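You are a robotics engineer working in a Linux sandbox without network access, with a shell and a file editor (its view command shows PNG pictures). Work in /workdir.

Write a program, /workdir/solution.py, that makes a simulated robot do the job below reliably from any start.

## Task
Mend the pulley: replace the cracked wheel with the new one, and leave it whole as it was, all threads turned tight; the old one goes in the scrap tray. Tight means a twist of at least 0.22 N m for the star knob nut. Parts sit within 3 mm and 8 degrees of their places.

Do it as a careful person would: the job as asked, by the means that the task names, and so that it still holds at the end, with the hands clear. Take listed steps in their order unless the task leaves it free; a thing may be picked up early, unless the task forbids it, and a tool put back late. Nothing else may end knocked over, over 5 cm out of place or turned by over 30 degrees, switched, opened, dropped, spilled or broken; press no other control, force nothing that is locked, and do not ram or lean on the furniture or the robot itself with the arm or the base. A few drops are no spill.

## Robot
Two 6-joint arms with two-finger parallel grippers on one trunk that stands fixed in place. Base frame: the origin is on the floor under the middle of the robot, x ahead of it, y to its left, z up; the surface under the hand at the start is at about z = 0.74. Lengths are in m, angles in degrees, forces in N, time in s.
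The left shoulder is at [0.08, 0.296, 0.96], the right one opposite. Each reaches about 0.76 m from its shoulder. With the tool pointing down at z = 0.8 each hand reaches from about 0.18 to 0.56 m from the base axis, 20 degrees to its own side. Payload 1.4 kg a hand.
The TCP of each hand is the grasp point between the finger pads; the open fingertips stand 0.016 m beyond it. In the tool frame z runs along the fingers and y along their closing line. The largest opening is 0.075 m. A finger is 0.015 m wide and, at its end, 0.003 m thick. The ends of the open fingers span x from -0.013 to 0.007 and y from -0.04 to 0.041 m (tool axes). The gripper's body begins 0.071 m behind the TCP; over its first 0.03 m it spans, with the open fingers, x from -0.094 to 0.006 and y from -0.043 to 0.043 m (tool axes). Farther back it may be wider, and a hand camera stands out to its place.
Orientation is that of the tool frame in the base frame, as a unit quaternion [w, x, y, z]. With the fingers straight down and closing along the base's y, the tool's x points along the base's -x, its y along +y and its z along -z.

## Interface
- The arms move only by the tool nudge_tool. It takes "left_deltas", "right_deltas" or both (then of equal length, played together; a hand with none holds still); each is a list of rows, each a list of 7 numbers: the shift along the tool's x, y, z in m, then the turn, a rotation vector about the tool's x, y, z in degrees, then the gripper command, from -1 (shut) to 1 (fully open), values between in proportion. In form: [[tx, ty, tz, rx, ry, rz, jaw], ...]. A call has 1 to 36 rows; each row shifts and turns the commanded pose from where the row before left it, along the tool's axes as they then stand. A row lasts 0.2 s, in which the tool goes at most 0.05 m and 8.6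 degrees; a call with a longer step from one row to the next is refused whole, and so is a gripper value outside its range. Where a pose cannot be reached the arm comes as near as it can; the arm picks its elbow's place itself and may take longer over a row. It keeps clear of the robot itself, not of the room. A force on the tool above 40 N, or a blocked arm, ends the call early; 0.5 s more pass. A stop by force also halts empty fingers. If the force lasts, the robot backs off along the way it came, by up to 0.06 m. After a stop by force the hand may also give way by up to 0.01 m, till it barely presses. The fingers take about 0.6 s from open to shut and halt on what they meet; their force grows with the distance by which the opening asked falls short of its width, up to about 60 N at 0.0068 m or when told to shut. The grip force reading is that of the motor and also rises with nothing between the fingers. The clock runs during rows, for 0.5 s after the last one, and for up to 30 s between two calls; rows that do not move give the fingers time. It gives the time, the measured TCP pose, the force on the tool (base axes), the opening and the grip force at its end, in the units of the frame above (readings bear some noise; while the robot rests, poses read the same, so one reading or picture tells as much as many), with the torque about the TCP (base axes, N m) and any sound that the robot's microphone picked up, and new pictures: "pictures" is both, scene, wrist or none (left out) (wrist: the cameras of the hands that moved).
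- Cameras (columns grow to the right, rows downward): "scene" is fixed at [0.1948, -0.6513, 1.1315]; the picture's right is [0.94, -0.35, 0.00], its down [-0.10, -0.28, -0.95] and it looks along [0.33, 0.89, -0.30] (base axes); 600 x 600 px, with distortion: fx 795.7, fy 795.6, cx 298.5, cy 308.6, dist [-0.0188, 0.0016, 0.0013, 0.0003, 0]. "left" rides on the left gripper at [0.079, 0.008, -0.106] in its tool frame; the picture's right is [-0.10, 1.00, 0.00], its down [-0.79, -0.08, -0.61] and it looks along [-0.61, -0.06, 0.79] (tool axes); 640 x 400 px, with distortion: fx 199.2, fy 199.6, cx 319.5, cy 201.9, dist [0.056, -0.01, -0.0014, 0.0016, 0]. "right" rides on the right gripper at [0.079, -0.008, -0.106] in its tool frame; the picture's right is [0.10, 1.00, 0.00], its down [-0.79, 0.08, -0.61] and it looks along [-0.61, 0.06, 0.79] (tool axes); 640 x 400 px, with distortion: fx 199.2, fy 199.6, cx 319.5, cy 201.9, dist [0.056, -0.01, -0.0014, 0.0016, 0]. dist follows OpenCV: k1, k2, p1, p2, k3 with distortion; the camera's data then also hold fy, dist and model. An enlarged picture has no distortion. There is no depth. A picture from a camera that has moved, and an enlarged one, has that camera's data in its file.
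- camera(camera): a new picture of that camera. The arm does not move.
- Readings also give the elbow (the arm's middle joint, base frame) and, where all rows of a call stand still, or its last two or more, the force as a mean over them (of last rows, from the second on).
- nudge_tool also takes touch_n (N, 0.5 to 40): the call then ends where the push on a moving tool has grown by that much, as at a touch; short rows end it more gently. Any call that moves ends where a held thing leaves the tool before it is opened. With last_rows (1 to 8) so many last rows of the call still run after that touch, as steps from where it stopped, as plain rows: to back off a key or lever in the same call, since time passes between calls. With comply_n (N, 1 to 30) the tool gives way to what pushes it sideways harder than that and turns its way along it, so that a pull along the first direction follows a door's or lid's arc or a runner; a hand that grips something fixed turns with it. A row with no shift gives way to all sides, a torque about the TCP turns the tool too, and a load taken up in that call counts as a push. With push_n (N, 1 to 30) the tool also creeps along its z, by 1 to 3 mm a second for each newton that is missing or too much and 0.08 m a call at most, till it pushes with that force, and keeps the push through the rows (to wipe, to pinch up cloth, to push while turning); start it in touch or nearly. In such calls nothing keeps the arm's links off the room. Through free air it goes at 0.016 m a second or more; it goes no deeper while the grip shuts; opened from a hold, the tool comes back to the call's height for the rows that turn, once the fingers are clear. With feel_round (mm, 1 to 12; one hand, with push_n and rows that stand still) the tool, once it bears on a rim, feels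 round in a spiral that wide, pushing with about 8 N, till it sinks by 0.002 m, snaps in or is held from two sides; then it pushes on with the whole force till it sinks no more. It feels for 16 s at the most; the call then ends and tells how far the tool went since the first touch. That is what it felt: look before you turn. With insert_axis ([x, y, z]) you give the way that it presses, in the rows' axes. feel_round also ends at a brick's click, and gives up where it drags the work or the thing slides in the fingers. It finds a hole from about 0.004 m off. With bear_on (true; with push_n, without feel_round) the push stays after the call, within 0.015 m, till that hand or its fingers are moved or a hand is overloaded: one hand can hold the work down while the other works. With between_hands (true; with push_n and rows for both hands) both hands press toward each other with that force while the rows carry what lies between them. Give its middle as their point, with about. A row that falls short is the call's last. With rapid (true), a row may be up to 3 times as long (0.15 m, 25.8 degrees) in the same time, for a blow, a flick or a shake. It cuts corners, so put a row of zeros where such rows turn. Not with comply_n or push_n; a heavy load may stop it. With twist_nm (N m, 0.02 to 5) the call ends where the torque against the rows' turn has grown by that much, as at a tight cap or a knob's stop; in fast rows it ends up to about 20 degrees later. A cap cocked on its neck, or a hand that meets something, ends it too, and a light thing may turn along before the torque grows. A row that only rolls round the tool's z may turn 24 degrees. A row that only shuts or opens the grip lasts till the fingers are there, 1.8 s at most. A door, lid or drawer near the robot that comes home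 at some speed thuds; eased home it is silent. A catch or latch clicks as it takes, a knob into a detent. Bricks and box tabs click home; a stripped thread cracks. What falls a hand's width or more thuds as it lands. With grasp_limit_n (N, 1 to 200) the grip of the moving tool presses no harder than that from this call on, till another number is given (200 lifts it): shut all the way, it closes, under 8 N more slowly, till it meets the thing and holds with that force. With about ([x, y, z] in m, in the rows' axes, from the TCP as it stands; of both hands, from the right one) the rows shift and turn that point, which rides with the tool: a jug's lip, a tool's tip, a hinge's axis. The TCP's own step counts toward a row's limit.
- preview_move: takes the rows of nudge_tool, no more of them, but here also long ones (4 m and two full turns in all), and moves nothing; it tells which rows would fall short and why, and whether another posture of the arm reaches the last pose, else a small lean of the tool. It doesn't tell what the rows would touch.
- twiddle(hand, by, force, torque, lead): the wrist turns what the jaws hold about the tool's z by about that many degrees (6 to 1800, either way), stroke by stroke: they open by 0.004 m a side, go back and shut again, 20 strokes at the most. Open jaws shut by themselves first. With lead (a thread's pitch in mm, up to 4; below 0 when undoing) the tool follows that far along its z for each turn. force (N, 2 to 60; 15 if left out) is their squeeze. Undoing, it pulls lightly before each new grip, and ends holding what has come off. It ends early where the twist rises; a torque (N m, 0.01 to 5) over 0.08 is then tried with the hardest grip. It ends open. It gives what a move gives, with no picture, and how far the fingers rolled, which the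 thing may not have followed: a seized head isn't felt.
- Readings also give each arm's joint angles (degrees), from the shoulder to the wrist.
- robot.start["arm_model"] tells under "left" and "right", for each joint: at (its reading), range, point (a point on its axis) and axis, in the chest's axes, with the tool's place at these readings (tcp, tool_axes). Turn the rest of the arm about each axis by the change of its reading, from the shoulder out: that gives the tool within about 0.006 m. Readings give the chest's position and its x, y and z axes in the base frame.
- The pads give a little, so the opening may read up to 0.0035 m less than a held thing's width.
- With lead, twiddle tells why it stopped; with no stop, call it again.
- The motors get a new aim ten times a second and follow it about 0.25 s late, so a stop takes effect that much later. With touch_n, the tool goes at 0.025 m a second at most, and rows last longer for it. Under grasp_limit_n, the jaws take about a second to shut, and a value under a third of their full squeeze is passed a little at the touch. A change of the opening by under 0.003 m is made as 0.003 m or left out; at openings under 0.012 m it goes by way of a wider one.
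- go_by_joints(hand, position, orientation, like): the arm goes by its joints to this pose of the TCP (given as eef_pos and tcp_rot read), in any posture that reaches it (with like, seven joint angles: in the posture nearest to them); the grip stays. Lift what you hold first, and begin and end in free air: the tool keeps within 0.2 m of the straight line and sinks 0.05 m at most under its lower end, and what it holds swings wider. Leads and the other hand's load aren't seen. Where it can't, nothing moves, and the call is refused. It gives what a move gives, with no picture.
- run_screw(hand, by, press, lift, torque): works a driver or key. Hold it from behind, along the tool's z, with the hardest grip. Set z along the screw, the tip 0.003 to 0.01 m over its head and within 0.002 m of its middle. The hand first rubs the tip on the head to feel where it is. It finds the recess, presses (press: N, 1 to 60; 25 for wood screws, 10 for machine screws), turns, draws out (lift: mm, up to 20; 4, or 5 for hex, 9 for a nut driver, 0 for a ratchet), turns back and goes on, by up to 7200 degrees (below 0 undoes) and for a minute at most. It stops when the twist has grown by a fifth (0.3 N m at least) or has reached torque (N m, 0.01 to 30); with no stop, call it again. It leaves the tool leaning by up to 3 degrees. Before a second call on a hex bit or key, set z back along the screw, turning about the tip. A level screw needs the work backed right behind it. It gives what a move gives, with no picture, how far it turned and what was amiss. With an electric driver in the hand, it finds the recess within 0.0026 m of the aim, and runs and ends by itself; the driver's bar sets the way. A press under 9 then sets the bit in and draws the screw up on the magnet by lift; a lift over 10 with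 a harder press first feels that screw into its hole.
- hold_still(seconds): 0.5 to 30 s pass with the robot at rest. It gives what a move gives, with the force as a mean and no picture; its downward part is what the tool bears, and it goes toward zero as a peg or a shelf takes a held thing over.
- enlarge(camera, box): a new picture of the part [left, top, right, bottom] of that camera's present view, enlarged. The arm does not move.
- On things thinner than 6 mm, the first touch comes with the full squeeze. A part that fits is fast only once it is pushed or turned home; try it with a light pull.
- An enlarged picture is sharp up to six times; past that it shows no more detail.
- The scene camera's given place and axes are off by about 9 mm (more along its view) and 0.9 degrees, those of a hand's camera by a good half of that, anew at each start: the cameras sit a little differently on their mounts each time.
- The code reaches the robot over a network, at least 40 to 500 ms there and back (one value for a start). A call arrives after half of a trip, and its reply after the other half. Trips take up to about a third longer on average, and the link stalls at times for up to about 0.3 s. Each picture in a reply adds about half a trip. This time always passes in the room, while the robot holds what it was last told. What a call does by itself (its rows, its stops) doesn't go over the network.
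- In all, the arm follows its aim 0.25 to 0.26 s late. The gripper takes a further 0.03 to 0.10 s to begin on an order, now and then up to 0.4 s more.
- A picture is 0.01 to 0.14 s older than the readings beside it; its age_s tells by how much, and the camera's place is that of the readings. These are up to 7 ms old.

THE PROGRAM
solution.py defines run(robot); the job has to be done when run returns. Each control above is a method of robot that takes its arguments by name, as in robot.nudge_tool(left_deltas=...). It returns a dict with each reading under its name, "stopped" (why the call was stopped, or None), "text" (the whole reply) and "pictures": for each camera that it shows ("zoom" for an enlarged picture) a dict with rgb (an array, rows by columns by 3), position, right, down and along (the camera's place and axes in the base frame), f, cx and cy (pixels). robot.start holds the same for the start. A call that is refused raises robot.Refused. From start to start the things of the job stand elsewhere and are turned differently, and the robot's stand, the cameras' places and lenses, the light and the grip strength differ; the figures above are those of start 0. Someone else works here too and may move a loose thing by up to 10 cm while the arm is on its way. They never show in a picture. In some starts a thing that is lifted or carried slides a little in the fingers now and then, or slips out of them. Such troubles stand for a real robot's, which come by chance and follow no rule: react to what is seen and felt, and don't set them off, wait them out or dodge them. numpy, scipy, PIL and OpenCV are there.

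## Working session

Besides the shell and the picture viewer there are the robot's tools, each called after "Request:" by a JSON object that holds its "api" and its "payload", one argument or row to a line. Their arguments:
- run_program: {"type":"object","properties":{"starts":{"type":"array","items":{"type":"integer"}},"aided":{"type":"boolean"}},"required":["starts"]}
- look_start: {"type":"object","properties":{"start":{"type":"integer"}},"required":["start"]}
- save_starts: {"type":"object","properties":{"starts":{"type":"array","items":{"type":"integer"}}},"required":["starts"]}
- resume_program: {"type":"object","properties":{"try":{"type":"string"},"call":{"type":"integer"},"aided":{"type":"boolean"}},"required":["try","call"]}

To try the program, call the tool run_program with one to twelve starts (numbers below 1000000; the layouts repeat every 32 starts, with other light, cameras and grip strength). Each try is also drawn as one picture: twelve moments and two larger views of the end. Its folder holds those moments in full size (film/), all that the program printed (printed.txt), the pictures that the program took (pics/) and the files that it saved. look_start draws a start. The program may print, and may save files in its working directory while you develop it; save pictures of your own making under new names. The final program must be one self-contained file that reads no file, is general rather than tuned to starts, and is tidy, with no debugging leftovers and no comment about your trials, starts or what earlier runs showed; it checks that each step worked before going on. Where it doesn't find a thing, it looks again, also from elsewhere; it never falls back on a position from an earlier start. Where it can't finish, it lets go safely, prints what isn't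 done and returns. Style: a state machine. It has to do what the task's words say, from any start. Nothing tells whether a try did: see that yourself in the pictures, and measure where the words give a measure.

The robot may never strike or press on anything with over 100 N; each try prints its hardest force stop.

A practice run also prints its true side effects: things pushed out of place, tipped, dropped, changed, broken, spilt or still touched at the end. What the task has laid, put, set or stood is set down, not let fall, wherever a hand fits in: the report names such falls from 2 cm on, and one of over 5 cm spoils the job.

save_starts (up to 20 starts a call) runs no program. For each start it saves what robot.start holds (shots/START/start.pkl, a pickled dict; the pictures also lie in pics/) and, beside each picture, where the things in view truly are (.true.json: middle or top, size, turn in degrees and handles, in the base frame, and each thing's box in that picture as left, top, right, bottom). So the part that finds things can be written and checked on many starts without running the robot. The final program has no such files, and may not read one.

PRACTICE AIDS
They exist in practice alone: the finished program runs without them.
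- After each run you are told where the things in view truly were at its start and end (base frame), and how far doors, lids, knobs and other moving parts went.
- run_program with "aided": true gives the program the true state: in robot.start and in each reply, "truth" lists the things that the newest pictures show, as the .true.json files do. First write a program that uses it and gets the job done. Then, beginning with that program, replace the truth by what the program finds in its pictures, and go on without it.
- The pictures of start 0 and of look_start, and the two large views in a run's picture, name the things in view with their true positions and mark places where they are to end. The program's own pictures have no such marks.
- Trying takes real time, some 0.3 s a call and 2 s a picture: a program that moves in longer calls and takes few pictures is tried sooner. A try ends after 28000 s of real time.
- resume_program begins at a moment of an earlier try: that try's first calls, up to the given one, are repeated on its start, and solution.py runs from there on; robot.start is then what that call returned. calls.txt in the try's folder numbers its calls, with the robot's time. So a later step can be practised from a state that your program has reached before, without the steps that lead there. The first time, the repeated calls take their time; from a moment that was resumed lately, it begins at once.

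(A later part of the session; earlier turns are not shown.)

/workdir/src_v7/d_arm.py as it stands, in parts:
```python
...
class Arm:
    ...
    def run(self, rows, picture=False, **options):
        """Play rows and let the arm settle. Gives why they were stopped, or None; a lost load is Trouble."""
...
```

View /tmp/a.png

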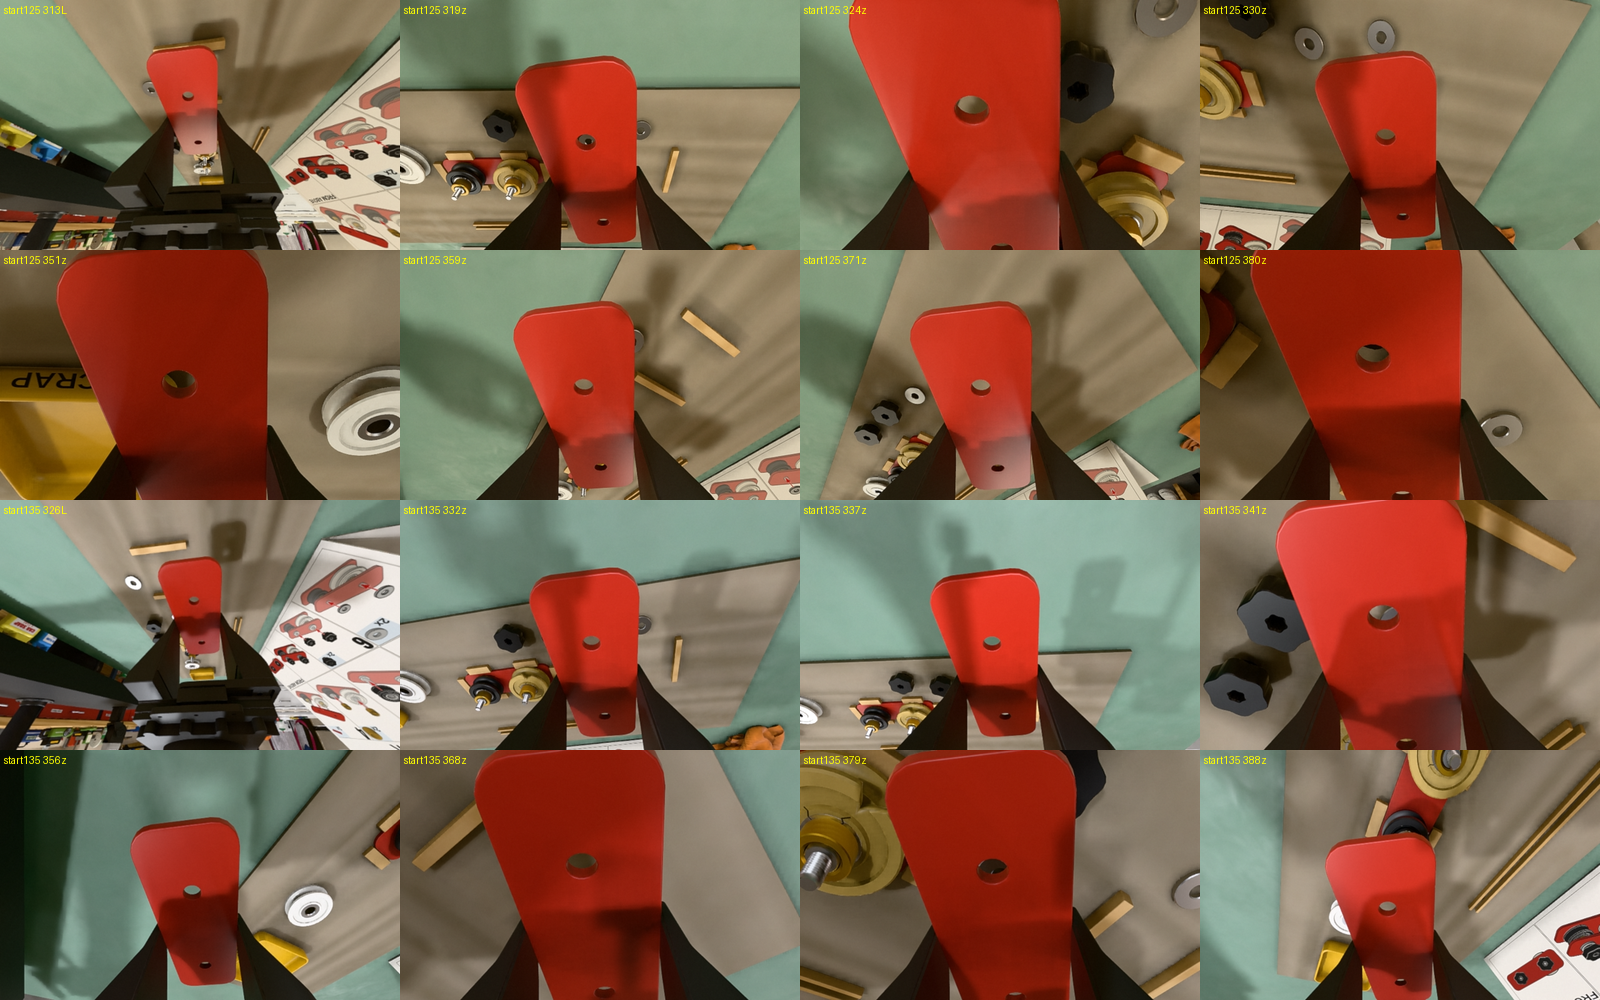

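```bash
cd /workdir && cat src/e_bench.py | sed -n 75,216p; sed -n 1,150p src/g_more.py
```

```text
        return inverse(self.views[0].told) @ view.told

    def fit_hand(self, arm, marks, spread):
        placed = [(thing.pose, slab) for thing in marks for slab in thing.slabs]

        def shots(tool):
            camera = tool @ inverse(arm.mount)
            edges = visible_edges(placed, camera[:3, 3], self.solids(tool, arm.gap))
            return [(view, camera @ self.creep(view), edges) for view in self.views]
        return fit_pose(shots, arm.tool, spread, sign=-1, rounds=2 if np.trace(spread) < 8 else 5)

    def fit_things(self, things, prior, spread, rounds=3):
        """Fit things to the pictures of the last look as one rigid whole; `prior` is a pose of the first."""
        offsets = [np.eye(4)] + [inverse(things[0].pose) @ thing.pose for thing in things[1:]]
        others = [self.solids(view.tool, view.gap, skip=things) for view in self.views]
        if len(things) == 1 and not things[0].period:
            spread = held_fixed(spread, np.r_[0, 0, 0, prior[:3, 2]])

        def shots(T):
            own = [(T @ at, slab.planes, 0.3, slab) for thing, at in zip(things, offsets) for slab in thing.solids]
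            placed = [(T @ at, slab) for thing, at in zip(things, offsets) for slab in thing.slabs]
            return [(view, view.camera, visible_edges(placed, view.camera[:3, 3], own + solids))
                    for view, solids in zip(self.views, others)]
        return fit_pose(shots, prior, spread, rounds=rounds)

    def fit_block(self):
        """Follow the block, which has a little play between its cleats."""
        plates = [thing for thing in (self.base, self.cover) if thing in self.stack]
        level = upright((*self.base.place[:2], 0), yaw_of(self.base.pose))
        fit = self.fit_things(plates, level, spread_of(0.7, 0.1, 0.1, 0.6), rounds=2)
        if fit.support > 0.5:
            change = fit.pose @ inverse(self.base.pose)
            for thing in self.stack:
                thing.pose = fit.pose if thing is self.base else change @ thing.pose

    def watch_load(self, arm, closely=True):
        """Look at how the load sits in the fingers.

        One view tells distance poorly, so the distance is kept unless the thing is seen to have slid.
        """
        thing = arm.load
        self.look(arm, thing.middle, min(2.5, 115 / thing.radius) if closely else 1.0)
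        sight = unit(thing.middle - arm.camera[:3, 3])
        fit = self.fit_things([thing], thing.pose, held_fixed(LOOSE, np.r_[sight, 0, 0, 0]))
        change = difference(fit.pose, thing.pose)
        if fit.support < 0.6 or norm(change[:3]) > 1.5 or norm(change[3:5]) > 5:
            if not closely:
                return self.watch_load(arm)
            for prior, spread in ((fit.pose, LOOSE), (thing.pose, spread_of(5, 5, 10, 10))):
                slid = self.fit_things([thing], prior, spread, rounds=4)
                log('      slid? %.2f against %.2f' % (slid.support, fit.support), difference(slid.pose, thing.pose))
                fit = slid if slid.support > fit.support + 0.05 else fit
        log('   load', '%.2f %d' % (fit.support, fit.count), fit.pose[:3, 3], 'change', difference(fit.pose, thing.pose), tru(self, thing))
        if fit.support > 0.5:
            thing.pose, thing.grip = fit.pose, inverse(arm.tool) @ fit.pose

    def sight(self, arm, thing, spread=None, closely=True):
        """Look at a thing and tell whether it is about where it was; one that is hidden is taken to be."""
        if spread is None:
            spread = RESTING if thing.flat else LYING
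        self.look(arm, thing.middle, min(3.0, 110 / thing.radius) if closely else 1.0)
        if thing in self.stack:
            self.fit_block()
        fit = self.fit_things([thing], thing.pose, spread)
        if fit.count < 20 * len(self.views):
            log('   hidden', thing.name, fit.count, tru(self, thing))
            return True
        if fit.support < 0.7:
            shifted_off = self.fit_things([thing], thing.pose, spread + spread_of(3, 0, 0, 10))
            fit = shifted_off if shifted_off.support > fit.support + 0.03 else fit
        log('   sight', thing.name, '%.2f %d' % (fit.support, fit.count), fit.pose[:3, 3], 'lean %.1f' % lean_of(fit.pose), tru(self, thing))
        if fit.support < 0.62 and not closely:
            return self.sight(arm, thing, spread)
        if fit.support < (0.4 if norm(fit.pose[:3, 3] - thing.place) < 1.5 else 0.5):
            return False
        thing.pose = upright((*fit.pose[:2, 3], thing.place[2]), yaw_of(fit.pose)) if spread is RESTING else fit.pose
        return True

    def expect(self, arm, thing, spread=None, closely=True):
        if not self.sight(arm, thing, spread, closely):
            thing.lost = True
            raise Trouble("the %s is not where it should be" % thing.name)

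    def lying_about(self):
        return [thing for thing in self.things[2:] if thing.known and thing.grip is None and thing not in self.stack]

    def in_sight(self, arm, tool, thing):
        """Whether the hand's camera sees most of a thing while the tool has this pose."""
        camera, points = tool @ inverse(arm.mount), apply(thing.pose, thing.vertices)
        local = apply(inverse(camera), points)
        seen = self.views[0].shows(local, self.views[0].project(local))
        seen &= unhidden(points, camera[:3, 3], self.solids(tool, arm.gap, skip=[thing, self.board]))
        return seen.mean() > 0.6 and unit(thing.middle - camera[:3, 3])[2] < -0.5

    def take_stock(self, arm, things):
        """See that those of the things that are in sight have not been moved."""
        for thing in things:
            if self.in_sight(arm, arm.tool, thing):
                self.expect(arm, thing, closely=False)

    @staticmethod
    def calibrate(arm):
        """Find where the fingers are in the hand's camera."""
        shots = []
        for opening in (16.0, FULL_OPENING):
            arm.set_jaw(opening, picture=True)
            view = arm.snapshot()
            shots += [(view, arm.gap), (arm.enlarged(view, arm.mount[:3, 3], 3.5), arm.gap)]
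        fit = fit_fingers(shots, arm.mount)
        log('calibrate %.2f' % fit.support, difference(fit.pose, arm.mount))
        if fit.support < 0.7:
            return False
        arm.mount = fit.pose
        return True

    def find_block(self, arm):
        """Set up the board frame from one picture of the hand's camera, trying several guesses at the wrist's error."""
        self.views = [arm.snapshot()]
        trials = []
        for wrist in ((0, 0), (4, 0), (-4, 0), (0, 4), (0, -4), (8, 0), (-8, 0)):
            arm.start_over(np.eye(4), wrist)
            for middle in red_patches(self.views[0], arm.camera, BOARD_HEIGHT + 35)[:2]:
                arm.board = pose((*middle, BOARD_HEIGHT))
                trials.append((self.first_fit(arm), arm.board, wrist))
                log('   first fit %.2f %d' % (trials[-1][0].support, trials[-1][0].count), middle, wrist)
            if any(fit.support > 0.69 for fit, _, _ in trials):
                break
        if not any(fit.support > 0.6 for fit, _, _ in trials):
            arm.start_over(np.eye(4))
            return False
        fit, board, wrist = max(trials, key=lambda trial: trial[0].support)
        arm.start_over(board, wrist)
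        arm.learn(fit)
        return True

    def first_fit(self, arm):
        """Fit the hand's pose, given that the block is seen within a few millimetres of where it is expected."""
        tool, spread = arm.tool, arm.spread()
        lever = np.c_[np.eye(3), np.radians(np.cross(np.eye(3), [0, 0, 35] - tool[:3, 3])).T]
        sight = unit([0, 0, 35] - arm.camera[:3, 3])
        seen = lever.T @ (np.eye(3) - np.outer(sight, sight)) @ lever / 6.0 ** 2
        return self.fit_hand(arm, [self.board, self.base, self.cover], np.linalg.inv(np.linalg.inv(spread) + seen))


# ----------------------------------------------------------------------------------------------
# Things that were dropped or moved: finding them however they lie, and laying them out again
# ----------------------------------------------------------------------------------------------

SEARCH_POINTS = np.array([(20, -240), (20, -80), (20, 80), (20, 240), (-170, -200), (-170, 0), (-170, 200)], float)
SEARCH_TURNS = [(0,), (60, -60, 30, -30, 0), (-60, -30, 0), (30, 0), (-30, 0)]


class Retrieval(Threads):
    def attitudes(self, thing, fallen):
        """The ways in which a thing may lie, each with whether it then needs something to lean on."""
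        flat = [turn([0, 0, yaw]) for yaw in np.arange(0, thing.period or 1, 240 / thing.radius)]
        ways = [(R, False) for R in flat]
        if fallen and thing is self.cover:
            leans = [(sign * lean, 0, 0) for sign in (1, -1) for lean in (10, 24, 38)] + [(0, 18, 0), (0, -18, 0)]
            ways += [(R @ turn(lean), True) for R in flat for lean in leans]
        elif fallen and thing is not self.tray:
            steady = (42, 90, 180) if thing in self.knobs else () if thing in self.washers else (90,)
            for lean in sorted({18, 42, 66, *steady}):
                yaws = range(0, 60 if lean == 180 else 360, 45 if lean < 20 else 12 if lean == 90 else 20)
                spin = 30 if lean < 180 else 0
                ways += [(turn([0, 0, yaw]) @ turn([0, lean, 0]) @ turn([0, 0, spin * k]), lean not in steady)
                         for k, yaw in enumerate(yaws)]
        return ways

    def matches(self, thing, around, reach, ways):
        """(pose, whether it leans) of the best matches to the unclaimed edges near a point, the best first."""
        unseen = [other for other in self.things if other is thing or not other.known]
        step = max(1.0 if reach < 30 else 2.0, thing.radius / (40 if reach < 30 else 20))
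        axis = np.arange(-reach, reach + 1, step)
        places = np.stack(np.meshgrid(around[0] + axis, around[1] + axis, 0.0), -1).reshape(-1, 3)
        floors = [self.floor_at(places, unseen, margin) for margin in (0.0, thing.width / 2)]
        places = np.unique(np.vstack([places + floor[:, None] * UP for floor in floors]), axis=0)
        found = []
        for view in reversed(self.views[:2]):
            eye = view.camera[:3, 3]
            local = apply(inverse(view.camera), places + thing.height * UP)
            shown = view.shows(local, view.project(local))
            seen, places = places[shown], places[~shown]
            seen = seen[unhidden(seen + thing.height * UP, eye, self.solids(view.tool, view.gap, skip=[thing]))]
            if not len(seen):
                continue
            props = self.floor_at(seen, unseen, thing.radius) > seen[:, 2] + 2
            props |= np.abs(seen[:, 0] - BOARD_X[0]) < thing.radius
            blur = max(1.0, step / 2) * view.focal[0] / norm(seen.mean(0) - eye)
            field = edge_field(view, max(0.8, blur), thing.colour)
            cells = np.floor((seen[:, :2] - around[:2]) / 100 + 0.5) @ (1, 100)
            for (R, leans), cell in itertools.product(ways, np.unique(cells)):
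                here = seen[(cells == cell) & (props | (not leans))]
                if not len(here) or thing.height < 6 and abs(unit(here.mean(0) - eye) @ R[:, 2]) < 0.3:
                    continue
                T = thing.lying(here.mean(0), R)
                own = [(T, slab.planes, 0.3, slab) for slab in thing.solids]
                edges = visible_edges([(T, slab) for slab in thing.slabs], eye, own)
                scores = match_scores(view, field, edges, here - here.mean(0))
                found.append((scores.max() - 0.04 * leans, thing.lying(here[scores.argmax()], R), leans))
        return [match[1:] for match in sorted(found, key=lambda match: -match[0])]

    def can_lie(self, thing, T):
        """Whether a thing with the pose T neither floats nor sticks well into the board or other things."""
        skin = apply(T, thing.skin)
        unseen = [other for other in self.things if other is thing or not other.known]
        floats = min(skin[:, 2] - self.floor_at(skin, unseen, 3.0)) > 5
        if floats or max(self.floor_at(skin, self.things, -3.0) - skin[:, 2]) > 5:
            return False
        points, inside = apply(T, np.vstack([thing.vertices, thing.vertices * (0.6, 0.6, 1)])), 0
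        for other in self.things:
            for slab in [] if other in unseen else other.solids:
                depths = apply(inverse(other.pose), points) @ slab.planes[:, :3].T + slab.planes[:, 3]
                inside += (depths.max(1) < -2).sum()
        return inside < 0.12 * len(points)

    def colour_share(self, thing, T):
        """How much of a thing with the pose T has the thing's colour in the last look."""
        shares = [np.zeros(1)]
        for view in self.views:
            solids = self.solids(view.tool, view.gap, skip=[thing])
            edges = visible_edges([(T, slab) for slab in thing.slabs if not slab.hole], view.camera[:3, 3], solids)
            local = apply(inverse(view.camera), edges.at - 2 * edges.out)
            pixels = view.project(local)
            if view.shows(local, pixels).any():
                shares.append(tinted(view.colours(pixels[None, view.shows(local, pixels)])[0], thing.colour))
        return np.concatenate(shares).mean()

    def graded_fit(self, thing, T, leans):
        """A fit of a thing from a rough pose, graded by its edges, its colour and whether it can lie so."""
        spread = spread_of(2.5, 2, 8, 8) if leans else spread_of(2.5, 0.5, 1.5, 8)
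        if thing in self.knobs:
            spread[3:, 3:] += 15 ** 2 * np.outer(T[:3, 2], T[:3, 2])
        fit = self.fit_things([thing], T, spread, rounds=4)
        fit.grade = fit.grade * min(1.0, 0.4 + 0.8 * self.colour_share(thing, fit.pose)) - 0.03 * leans
        fit.grade *= fit.count > 30 and self.can_lie(thing, fit.pose)
        return fit

    def best_fit(self, thing, around, ways):
        """The best fit of a thing with its middle close to a point. Of each lean, the best matches are tried."""
        fits = [(Fit(None, None), False)]
        tries = collections.Counter(round(lean_of(R)) for R, _ in ways)
        for T, leans in self.matches(thing, around, max(12, thing.radius / 4), ways):
            if tries[round(lean_of(T))] > 0:
                tries[round(lean_of(T))] -= 20 if thing is self.cover else 7 if leans else 2
                fits.append((self.graded_fit(thing, T, leans), leans))
        for fit, leans in sorted(fits, key=lambda pair: -pair[0].grade)[:5]:
            for spin in ((0, 20, -20) if thing in self.knobs else (0,)) if fit.grade > 0.22 else ():
                fits.append((self.graded_fit(thing, fit.pose @ upright((0, 0, 0), spin), leans), leans))
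        for fit, _ in sorted(fits[1:], key=lambda pair: -pair[0].grade)[:2]: log('      candidate', thing.name, '%.2f %.2f %d' % (fit.support, fit.grade, fit.count), apply(fit.pose, (0, 0, thing.height / 2)), fit.pose[:3, 2])
        return max((fit for fit, _ in fits), key=lambda fit: fit.grade)

    def spot(self, thing, around, reach, least, fallen=True):
        """The fits of a thing to the last look within `reach` of a point that pass a least grade, the best first."""
        placed = [(other.pose, slab) for other in self.things if other.known and other is not thing
                  for slab in other.slabs]
        for view in self.views:
            explained = visible_edges(placed, view.camera[:3, 3], self.solids(view.tool, view.gap, skip=[thing]))
            view.unclaimed = np.maximum(unclaimed_part(view, explained, BOARD_X[1] + 50), 0.0 if reach else 0.7)
        ways = self.attitudes(thing, fallen)
        places = [] if reach else [np.array(around[:2])]
        some = [(R, leans) for k, (R, leans) in enumerate(ways) if R[2, 2] > 0.999 or k % (7 if leans else 3) == 0]
        for T, _ in self.matches(thing, np.array(around), reach, some) if reach else []:
            middle = apply(T, (0, 0, thing.waist))[:2]
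            if all(norm(middle - place) > thing.radius for place in places):
                places.append(middle)
        fits = []
        for place in places[:3]:
            if not any(fit.support > 0.75 for fit in fits):
                fits.append(self.best_fit(thing, place, ways))
        for view in self.views:
            view.unclaimed = None
        return sorted((fit for fit in fits if fit.grade > least), key=lambda fit: -fit.grade)

    def note_pose(self, thing, fit):
        """Take a fitted pose for the thing's own, made level if it lies flat."""
        T = fit.pose
        if thing is self.cover and thing.pose is not None and abs(wrap(yaw_of(T) - yaw_of(thing.pose))) > 90:
            T = T @ upright((0, 0, 0), 180)
        thing.pose, thing.lost = T, False
        floor = self.floor_at(T[None, :3, 3], self.things if thing is self.tray else [thing])[0]
        if thing is self.tray or lean_of(T) < 8 and abs(T[2, 3] - floor) < 3:
            level = self.fit_things([thing], upright((*T[:2, 3], floor), yaw_of(T)), RESTING)
            if thing is self.tray or thing.flat or level.support > fit.support - 0.05:
                thing.pose = upright((*level.pose[:2, 3], floor), yaw_of(level.pose))
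        if thing in self.knobs and lean_of(T) < 12 and norm(T[:3, 3] - self.mounted(thing, THREAD_END)[:3, 3]) < 6:
            self.stack.append(thing)

    def is_on_stud(self, thing):
        """Whether the last look shows a part on its stud, at its seat or hung up on the way there."""
        if thing is self.tray or any(other is not thing and other in self.stack and other.seat == thing.seat
                                     and other.stud == thing.stud for other in self.things):
```

```bash
cd /workdir && python3 mont.py /tmp/a.png 2 640 runs/037_start125/pics/314_zoom.png runs/037_start135/pics/327_zoom.png; sed -n 150,245p src/g_more.py; cat lg2.sh; ls runs | tr '\n' ' ' | cut -c1-1500
```

```text
                                     and other.stud == thing.stud for other in self.things):
            return False
        heights = {53.0, THREAD_END, STUD_TOP} if thing in self.knobs else {max(thing.seat, COVER_SEAT)}
        heights.add(thing.seat)
        spread = spread_of(1.0, 1.0, 1.5, 15.0 if thing in self.knobs else 1.0)
        fit = max((self.fit_things([thing], self.mounted(thing, height), spread) for height in heights),
                  key=lambda fit: fit.support)
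        log('   on stud? %.2f %d' % (fit.support, fit.count), fit.pose[:3, 3], tru(self, thing))
        if fit.support < 0.62 or fit.count < 60 or norm(fit.pose[:2, 3] - self.mounted(thing)[:2, 3]) > 3.5:
            return False
        thing.pose, thing.lost = upright(fit.pose[:3, 3], yaw_of(fit.pose)), False
        self.stack.append(thing)
        return True

    def scout(self, point):
        """The arm to look at a point with: one that holds something, or else the nearer one."""
        loaded = [arm for arm in (self.left, self.right) if arm.load is not None]
        return self.use(loaded[0] if loaded else self.left if point[1] > -130 else self.right)

    def find(self, thing):
        """Look for a thing on its stud, from two sides about where it was, and then all over the board.

        After a search that failed, the next one looks from other sides.
        """
        thing.lost = True
        if thing in self.stack:
            self.stack.remove(thing)
        points = list(SEARCH_POINTS)
        if thing.pose is not None:
            points = [thing.place[:2]] * 2 + sorted(points, key=lambda point: norm(point - thing.place[:2]))
            if norm(thing.place[:2] - self.mounted(thing)[:2, 3]) < 70:
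                arm, seat = self.scout(thing.place), self.mounted(thing)[:3, 3]
                self.overlook(arm, seat, 125)
                self.look(arm, seat, min(3.0, 140 / thing.radius))
                if self.is_on_stud(thing):
                    return True
        examined = []
        for k, point in enumerate(points):
            arm = self.scout(point)
            self.overlook(arm, point, turns=SEARCH_TURNS[(2 * thing.misses + (k == 1)) % len(SEARCH_TURNS)])
            self.look(arm, np.r_[point, 0], 1.7)
            views = self.views
            for fit in self.spot(thing, point, 130, 0.24 if k < 2 else 0.28)[:2]:
                middle = apply(fit.pose, (0, 0, thing.waist))
                if fit.support > 0.7 or all(norm(middle - other) > 15 for other in examined):
                    examined.append(middle)
                    if self.examine(arm, thing, middle, views):
                        return True
        thing.misses += 1
        return False

    def find_lost(self):
        """Look for all that is lost, the large things first, since they may hide small ones."""
        for thing in sorted(self.things, key=lambda thing: -thing.radius):
            if thing.lost:
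                self.find(thing)

    def insist_on_all(self):
        for thing in self.things:
            if not thing.known:
                raise Trouble("the %s is nowhere to be seen" % thing.name)

    def examine(self, arm, thing, point, views):
        """Look closely, from another side than in these views, at what seems to be the thing; settle how it lies."""
        before = wrap(heading_of(views[0].tool) - self.swing_to(arm, point))
        turns = sorted((-50, 50, -25, 25, 0), key=lambda turned: -min(abs(turned - before), 50))
        self.overlook(arm, point, point[2] + 60 + thing.radius, turns)
        self.look(arm, point, min(3.0, 110 / thing.radius))
        self.views = self.views + views
        fits = self.spot(thing, point, 0, 0.38)
        if not fits:
            return False
        self.note_pose(thing, self.fit_things([thing], fits[0].pose, spread_of(2.5, 2.5, 5, 5), rounds=5))
        log('   found', thing.name, '%.2f' % fits[0].support, apply(thing.pose, (0, 0, thing.height / 2)), thing.pose[:3, 2], tru(self, thing))
        return True

    def check_around(self, point):
        """Look at every loose thing near a point, and mark those as lost that are gone."""
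        unseen = [thing for thing in self.lying_about() if norm(thing.place[:2] - point[:2]) < 200]
        while unseen:
            first = unseen[0]
            arm = self.scout(first.place)
            self.overlook(arm, first.place, 130)
            for thing in [thing for thing in unseen if thing is first or self.in_sight(arm, arm.tool, thing)]:
                thing.lost = not self.sight(arm, thing, closely=False)
                unseen.remove(thing)

    def lies_well(self, thing):
        """Whether a thing lies where it can be left until it is needed."""
        if thing in self.stack or thing is self.tray:
            return True
        if not thing.flat:
            return False
        if thing is self.cover:
            miss = difference(thing.pose, self.rest)
            return norm(miss[:2]) < 20 and abs(miss[2]) < 2 and abs(miss[5]) < 15
#!/bin/sh
./lg.sh $1 | grep -v -e STATE -e candidate -e '   down' | sed 's/  */ /g; s/\[ /[/g' | cut -c1-130
004_start12 004_start29 005_start12 006_start1 006_start29 006_start9 007_start12 007_start29 007_start3 008_start11 008_start3 009_start11 009_start3 010_start3 011_start3 012_start3 013_start3 014_start11 014_start3 015_start3 016_start11 016_start3 017_start3 018_start3 019_start3 020_start3 021_start3 022_start3 023_start0 023_start11 023_start18 023_start5 024_start11 025_start0 025_start5 026_start0 026_start1 026_start11 026_start16 026_start18 026_start19 026_start2 026_start21 026_start25 026_start29 026_start6 026_start9 027_start0 028_start0 028_start11 028_start25 028_start9 029_start0 029_start1 029_start10 029_start11 029_start16 029_start19 029_start20 029_start21 029_start25 029_start5 029_start6 029_start9 030_start1 030_start13 030_start14 030_start15 030_start17 030_start21 030_start22 030_start25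 030_start4 030_start5 030_start7 030_start8 031_start1 031_start13 031_start14 031_start15 031_start17 031_start21 031_start22 031_start25 031_start4 031_start5 031_start7 031_start8 032_start1 032_start13 032_start17 032_start23 032_start24 032_start26 032_start27 032_start28 032_start30 032_start31 032_start4 032_start8 033_start0 033_start13 033_start2 033_start28 033_start3 033_start33 033_start34 033_start35 033_start36 033_start37 033_start38 033_start5 034_start100 034_start101 034_start102 034_start103 034_start104 034_start105 034_start106 034_start107 034_start108 034_start109 034_start110 034_start111 035_start112 036_start113 036_start114 036_start115 
```

View /tmp/a.png

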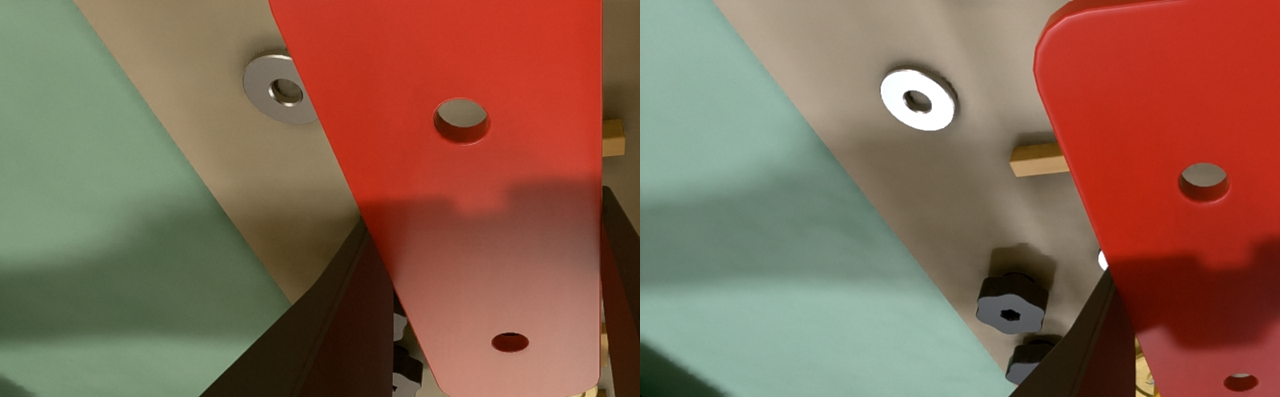

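```bash
cd /workdir; sed -n 245,300p src/g_more.py; for r in 033_start33 033_start34 033_start35 033_start36 033_start37 033_start38 033_start2 033_start3 033_start5 033_start13 033_start28; do ./lg2.sh $r | awk '/unscrew/{on=1; printf "\n'$r' "} /== STRIP/{on=0} on&&/sight knob/{match($0,/\[[^]]*\]/); s=substr($0,RSTART+1,RLENGTH-2); n=split(s,a," "); printf "%.1f ", a[3]} on&&/pull/{printf "P "}'; done | cut -c10-; ./lg2.sh 033_start33 | grep -m3 'sight knob'
```

```text
            return norm(miss[:2]) < 20 and abs(miss[2]) < 2 and abs(miss[5]) < 15
        free = self.within_tray(thing) or self.room_at(thing.place[None], thing)[0] > thing.radius + 12
        return free and thing.place[2] < TRAY_FLOOR + 1

    def any_grips(self, arm, thing):
        """(merit, tool pose) of the grips across a thing's waist, however it lies; on the cover also off centre."""
        spins = (90, -90) if thing is self.cover else range(0, 360, 15)
        offsets = (0, 12, -12, 28, -28, 46, -46) if thing is self.cover else (0,)
        ways = [thing.pose[:3, :3] @ attitude(spin, tilt) for spin in spins for tilt in range(-180, 180, 8)]
        floor, grips = self.floor_at(thing.middle[None], self.things)[0], []
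        for R in (R for R in ways if R[2, 2] < -0.6 and abs(R[2, 1]) < 0.4):
            for offset, length in itertools.product(offsets, (7.0, 3.0, 0.5)):
                point = apply(thing.pose, (0, offset, thing.waist))
                tool = pose(point - R @ pad_point(length), R)
                if floor - 0.3 < apply(tool, hand_points(self.opening_for(thing)))[:, 2].min() < point[2]:
                    merit = self.merit(arm, thing, tool, max(30.0, STUD_TOP + 20 - tool[2, 3]))
                    flaws = 6 * abs(R[2, 1]) + (length < 3)
                    if merit > max(1.5, flaws + 0.5):
                        grips.append((merit - flaws, tool))
                        break
        return grips

    def work_left(self, thing, R, swing):
        """A measure of the work that is left once a thing is let go with the axes R; 0 if it then lies flat."""
        if thing is self.cover and abs(wrap(yaw_of(R) - yaw_of(self.rest))) > 90:
            return np.inf
        lean = lean_of(R)
        toward = R[:2, 2] @ turn([0, 0, swing])[:2, 0]
        if thing not in self.knobs:
            lean, toward = min(lean, 180 - lean), -abs(toward)
        if lean < (16 if thing in self.knobs else 32):
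            return lean / 60
        if thing is not self.cover and (abs(lean - 90) < 13 or thing in self.knobs and 36 < lean < 90):
            return 2 + lean / 90 + toward / math.sin(math.radians(lean))
        return 5 + (180 - lean) / 60 if lean > 160 else np.inf

    def plan_lay_out(self, arm, thing, spot):
        """(cost, merit, tool pose, the thing's axes in the end) for each way to take a thing and put it on a spot."""
        grips, swing, plans = self.any_grips(arm, thing), self.swing_to(arm, spot), []
        headings = (-90, 90) if thing is self.cover else swing + np.arange(-90, 91, 30)
        for heading, tilt in itertools.product(headings, range(-36, 53, 4)) if grips else []:
            ease = self.merit(arm, thing, reaching(spot + thing.waist * UP, min(thing.waist, 7), heading, tilt), 70.0)
            for merit, tool in grips if ease > 2 else []:
                R = attitude(heading, tilt) @ tool[:3, :3].T @ thing.pose[:3, :3]
                odd = abs(tilt - 14) + abs(tilt_of(tool) - 14) + abs(wrap(heading - heading_of(tool))) / 4
                plans.append((self.work_left(thing, R, swing) + 0.5 / merit + 0.5 / ease + odd / 400, merit, tool, R))
        return [plan for plan in plans if plan[0] < np.inf]

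    def lay_out(self, thing):
        """Take a thing as it lies, if it can be, turn it toward upright as far as one grip allows, and lay it free."""
        for arm in self.arms_for(thing):
            spot = self.rest_for(thing, thing.place, arm)
            if thing.flat and self.plan_grip(arm, thing, spot)[0] > 1.5:
                self.move(arm, thing, spot)
                return True
            plans = self.plan_lay_out(arm, thing, spot[:3, 3])

33 50.7 50.7 51.3 51.8 52.1 52.6 53.0 53.4 53.9 54.3 54.7 P 55.2 P 55.5 P -0.0 
33 51.1 51.2 51.7 52.2 52.5 53.0 53.3 53.6 54.2 54.5 55.0 P 55.3 P 55.8 P 56.1 P -0.0 -0.0 
34 50.7 50.5 50.8 51.2 51.8 52.2 52.6 53.1 53.7 53.9 54.3 54.8 P 55.2 P 55.6 P -0.0 
34 50.7 50.7 50.1 51.5 52.0 52.5 52.0 52.4 52.2 52.4 54.6 55.0 P 55.6 P 55.9 P 0.0 -0.0 
35 50.6 50.5 51.1 51.5 51.9 52.4 52.9 53.2 53.7 54.1 54.5 54.9 P 55.3 P 55.7 P -0.0 
35 51.1 50.8 51.5 51.8 52.3 52.6 53.0 53.4 54.0 54.3 54.6 55.1 P 55.6 P 56.1 P 0.0 -0.0 
36 50.8 50.8 51.3 51.7 52.0 52.6 52.9 53.4 53.8 54.2 54.6 55.0 P 55.4 P 55.9 P -0.0 
36 51.0 51.0 51.5 52.0 52.2 52.6 53.3 53.7 54.0 54.3 54.7 P 55.1 P 55.5 P 56.1 P 0.0 -0.0 
37 50.8 50.7 51.1 51.6 52.1 52.5 52.9 53.4 53.8 54.1 54.6 55.0 P 55.4 P 55.9 P -0.0 
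37 50.9 51.2 51.5 52.1 52.4 52.8 53.1 53.5 53.8 54.3 54.9 P 55.3 P 55.5 P 55.9 P -0.0 -0.0 
38 50.8 50.9 51.2 51.7 52.1 52.6 52.9 53.3 53.8 54.2 54.6 55.0 P 55.4 P 55.9 P -0.0 
38 50.8 51.2 51.6 52.0 52.3 52.8 53.2 53.5 53.9 54.5 54.8 P 55.1 P 55.4 P 55.9 P -0.0 -0.0 
2 50.7 50.6 51.1 51.5 51.9 52.4 52.7 53.2 53.7 54.1 54.5 54.8 P 55.3 P 55.7 P -0.0 
2 50.6 51.0 51.6 52.0 52.4 52.8 53.3 53.7 54.0 54.5 54.9 P 55.3 P 55.8 P 56.2 P -0.0 -0.0 
3 50.8 50.7 51.2 51.7 52.1 52.5 52.9 53.4 53.9 54.2 54.6 55.0 P 55.4 P 55.9 P -0.0 
3 51.0 51.0 51.6 52.1 52.5 53.0 53.5 53.8 54.2 54.7 P 55.0 P 55.4 P 55.8 P 56.3 P -0.0 -0.0 
5 50.8 50.8 51.3 51.8 52.2 52.6 52.9 53.4 53.9 54.3 54.7 P 55.1 P 55.6 P 55.9 P -0.0 
5 50.9 51.0 51.6 52.1 52.4 52.7 53.3 53.7 54.0 54.4 54.9 P 55.4 P 55.6 P 56.0 P -0.0 -0.0 
13 50.7 50.7 51.2 51.6 52.0 52.4 52.9 53.2 53.7 54.1 54.5 54.9 P 55.4 P 55.8 P -0.0 
13 50.8 51.0 51.6 52.2 52.6 52.9 53.4 54.0 54.3 54.6 55.0 P 55.6 P 55.9 P 56.5 P -0.0 -0.0 
28 50.6 50.7 51.1 51.7 52.1 52.4 52.9 53.4 53.8 54.2 54.6 55.0 P 55.6 P 55.9 P -0.0 
28 51.0 51.0 51.6 52.0 52.3 52.7 52.9 53.7 54.0 54.5 54.9 P 55.2 P 55.6 P 56.1 P -0.0 -0.0 
 sight knob 1 0.86 270 [-0.12 35.82 50.71] lean 0.4 TRUE [0. 36. 50.5] t0
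 sight knob 1 0.81 137 [-0.31 35.91 50.69] lean 0.4 TRUE [0. 36. 50.5] t0
 sight knob 1 0.79 138 [-0.22 35.95 51.31] lean 0.2 TRUE [0. 36. 51.5] t0
```

```bash
cd /workdir && sed -n 345,371p src/g_more.py; grep -n "PRESSING" src/*.py | head -4; sed -n '/def shift/,/def enlarged/p' src/d_arm.py | head -120; cat exp_full.py; cat build.sh
```

```text
                tools = max(plans, key=lambda plan: plan[0])[1]
                log('shove', thing.name, tools[0][:3, 3], tools[-1][:3, 3], 'heading %.0f' % heading_of(tools[0]))
                self.use(arm).set_jaw(0)
                self.glide(arm, tools[0])
                self.look(arm)
                arm.home_in(shifted(tools[0], (arm.tool[2, 3] - tools[0][2, 3]) * UP), 1.5, 3.0, 3.0)
                arm.home_in(shifted(tools[0], 12 * UP), 1.5, 3.0, 3.0)
                for tool in tools:
                    arm.home_in(tool, 3.0, 1.5, 1.0, tries=3)
                    log('   pushed', difference(arm.tool, tool)[:3], arm.force, tru(self, thing))
                    if norm(difference(arm.tool, tool)[:3]) > 6:
                        break
                thing.lost = True
                arm.home_in(shifted(arm.tool, 4 * unit(tools[0][:3, 3] - tools[-1][:3, 3])), 2.0, 3.0, 3.0, tries=3)
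                arm.rise_to(STUD_TOP + 30)
                return True
        return False

    def tidy(self):
        """See to it that all loose things are found and lie well."""
        for _ in range(10):
            self.find_lost()
            strays = sorted((thing for thing in self.lying_about() if not self.lies_well(thing)),
                            key=lambda thing: (thing is self.cover, -thing.top))
            if not any(map(self.lay_out, strays)) and not any(map(self.shove, strays)):
                break
        self.insist_on_all()
src/d_arm.py:10:PRESSING = 4.0          # an upward force on the tool that friction alone does not explain, in newtons
src/d_arm.py:284:            if level or (miss[2] < 0 and self.force[2] > PRESSING):
src/d_arm.py:295:            if centred and miss[2] > -1.0 or miss[2] > 1.5 or self.force[2] > PRESSING:
src/f_hands.py:263:            if arm.force[2] > PRESSING or arm.strain[2] < -14 or (above < 0.3 and arm.force[2] > 2) or above < -3:
    def shift(self, step, stride=6.0, swing=4.0, least=1, **options):
        """Move the aim by a step given in the board's axes."""
        step = np.kron(np.eye(2), self.board[:3, :3]) @ step
        return self.run(self.rows_to(moved(self.aim, step), stride, swing, least), **options)

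    def correction(self, tool):
        """A step toward a pose. Small misses are partly chance, so they are not made up in full."""
        miss = difference(tool, self.tool)
        miss[:2] *= 0.7 if norm(miss[:2]) < 2.5 else 0.9
        miss[3:] *= 0.8
        return miss

    def gently(self, step):
        """Make a step, but push sideways on nothing harder than a few millimetres of strain do."""
        push = ((self.strain - self.unloaded)[:3] @ self.board[:3, :3] + step[:3])[:2]
        step[:2] -= push * max(0.0, 1 - 5.0 / max(norm(push), 1e-6))
        return self.shift(step, stride=4)

    def home_in(self, tool, aside=1.0, below=1.0, above=1.0, tries=8):
        """Nudge the tool until it is no farther beside, below and above a pose than this."""
        for _ in range(tries):
            miss, step = difference(tool, self.tool), self.correction(tool)
            level = -above < miss[2] < below
            if level and norm(miss[:2]) < aside and norm(miss[3:]) < 1.0:
                break
            if level or (miss[2] < 0 and self.force[2] > PRESSING):
                step[2] = 0
            if norm(self.strain[:2] + step[:2]) > 20 + norm(step[:2]) or self.shift(step):
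                break
        self.unloaded = self.strain

    def creep_down(self, tool):
        """Come down to a pose in small steps, and only while straight over it."""
        for _ in range(14):
            miss, step = difference(tool, self.tool), self.correction(tool)
            centred = norm(miss[:2]) < 0.8 + 0.25 * max(0.0, -miss[2])
            if centred and miss[2] > -1.0 or miss[2] > 1.5 or self.force[2] > PRESSING:
                break
            step[2] = -2.5 if centred else 0.0
            self.gently(step)

    def rise_to(self, height, **options):
        """Go straight up until the tool is at least at this height."""
        over = self.tool
        for _ in range(6):
            short = height - self.tool[2, 3]
            if short <= 0:
                return True
            step = self.correction(over)
            step[2] = short + 2 + max(0.0, -self.strain[2])
            if self.strain[2] > 22 or self.shift(step, stride=8.0, **options):
                break
        return self.tool[2, 3] >= height

    def set_jaw(self, opening, **options):
        self.jaw = float(np.clip(opening, 0, FULL_OPENING))
        return self.run([], **options)

    def snapshot(self):
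        self.fresh = self.fresh or self.robot.camera(camera=self.side)["pictures"][self.side]
        return View(self.fresh)

    def enlarged(self, view, point, times):
@guarded
def run(robot):
    b=Job(Counted(robot)); _B[0]=b
    b.run(); log('END',b.robot.n,'calls cpu',time.process_time())
#!/bin/sh
# build.sh EXP : dev build with experiment file
cd /workdir; cat src/[a-h]_*.py src/y_debug.py $1 > solution.py; python3 -m py_compile solution.py
```

```bash
cd /workdir && cat lg.sh; cat > t42.py <<'E'
import subprocess,glob,re,sys,numpy as np
for d in sorted(sum((glob.glob('runs/%s_*'%r) for r in sys.argv[1:]),[])):
    L=subprocess.run(['./lg.sh',d[5:]],capture_output=True,text=True).stdout.splitlines()
    free=[];prev=None;miss=[]
    for l in L:
        if '   down' in l:
            v=[float(x) for x in re.findall(r'-?\d+\.?\d*(?:e[-+]\d+)?',l.split('down')[1])]
            if prev is not None and prev[2]-v[2]>1.5: free.append(prev[5])
            prev=v
        elif 'STATE' not in l: prev=None
        if 'landed' in l: miss.append(float(re.findall(r'-?\d+\.?\d*(?:e[-+]\d+)?',l.split('landed')[1])[2]))
    if free: print(d[5:],'free F mean %.1f max %.1f'%(np.mean(free),max(free)),'landed',' '.join('%.1f'%m for m in miss))
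E
python3 t42.py 032 033
```

```text
#!/bin/sh
# lg.sh RUN : tidy log
cut -c1-160 /workdir/runs/$1/log.txt | grep -v -e "   gap" -e '^  File' -e '^    [a-z~^]' -e "~~^" -e '^Traceback' -e '^<run_path' -e '^$' -e 'STATE weak'
032_start1 free F mean 0.2 max 1.3 landed -1.3 -0.7 -0.9 0.3 0.1 0.4 0.0
032_start13 free F mean -0.1 max 0.8 landed 
032_start17 free F mean -0.5 max -0.5 landed 
032_start23 free F mean -0.1 max 0.7 landed 0.2 0.0 -0.5 0.4 -0.2 0.6 1.8 1.8 1.5 1.4 2.5 1.2 1.5 0.6
032_start24 free F mean -0.0 max 1.1 landed -1.6 0.1 -0.2 0.1 0.0 0.6 1.3 1.1
032_start26 free F mean -0.3 max 0.7 landed -1.2 -0.4 15.2 -0.7 0.1 0.3 0.4 0.6
032_start27 free F mean -0.1 max 1.0 landed -0.6 -0.5 -0.2 -0.5 10.8 10.8 0.6 0.8 0.8
032_start28 free F mean -0.1 max 1.4 landed -1.1 -0.7 -0.6 0.1 0.1 1.9 1.4 1.4 2.4 3.0 3.0 1.4 0.8 0.7
032_start30 free F mean -0.1 max 1.0 landed -0.7 -1.1 -0.8 -0.1 -0.0 0.7 0.2
032_start31 free F mean 0.0 max 1.6 landed -0.9 -0.9 -1.0 10.5 0.0 -0.4 0.9 0.6
032_start4 free F mean -0.1 max 1.4 landed -0.8 -0.5 -0.3 -0.0 0.2 0.7 1.2 0.2
032_start8 free F mean 0.1 max 2.3 landed -1.0 -0.6 -0.4 0.3 -0.4 0.7 -0.0
033_start13 free F mean 0.0 max 2.5 landed -1.2 -0.5 -1.0 0.3 0.1 2.1 1.3 0.9
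033_start2 free F mean 0.1 max 1.6 landed -1.1 12.4 -0.9 -0.8 0.0 0.2 0.6 0.7
033_start28 free F mean 0.2 max 1.7 landed -0.6 -0.9 -0.2 0.2 0.1 1.2 0.6
033_start3 free F mean -0.0 max 1.3 landed -2.5 12.9 -0.6 0.1 -0.1 8.4 0.1 0.7 2.1 0.8
033_start33 free F mean -0.3 max 1.1 landed -0.7 -1.2 -0.4 0.2 0.2 0.7 0.7
033_start34 free F mean -0.2 max 0.7 landed -1.0 -0.4 -0.7 0.1 7.7 0.2 0.6 0.4
033_start35 free F mean 0.2 max 1.2 landed -1.8 12.9 -0.4 -0.6 -0.1 0.1 0.8 1.0
033_start36 free F mean -0.0 max 1.8 landed -1.1 -0.5 -0.4 0.4 0.1 0.5 0.6
033_start37 free F mean 0.0 max 2.6 landed -1.0 -0.8 -0.6 -0.0 -0.5 0.4 0.5
033_start38 free F mean -0.0 max 1.0 landed -1.2 -0.6 -1.0 0.2 -0.0 1.1 0.8
033_start5 free F mean -0.2 max 0.9 landed -1.1 -1.8 -0.8 0.0 0.2 0.3 2.1 1.1
```

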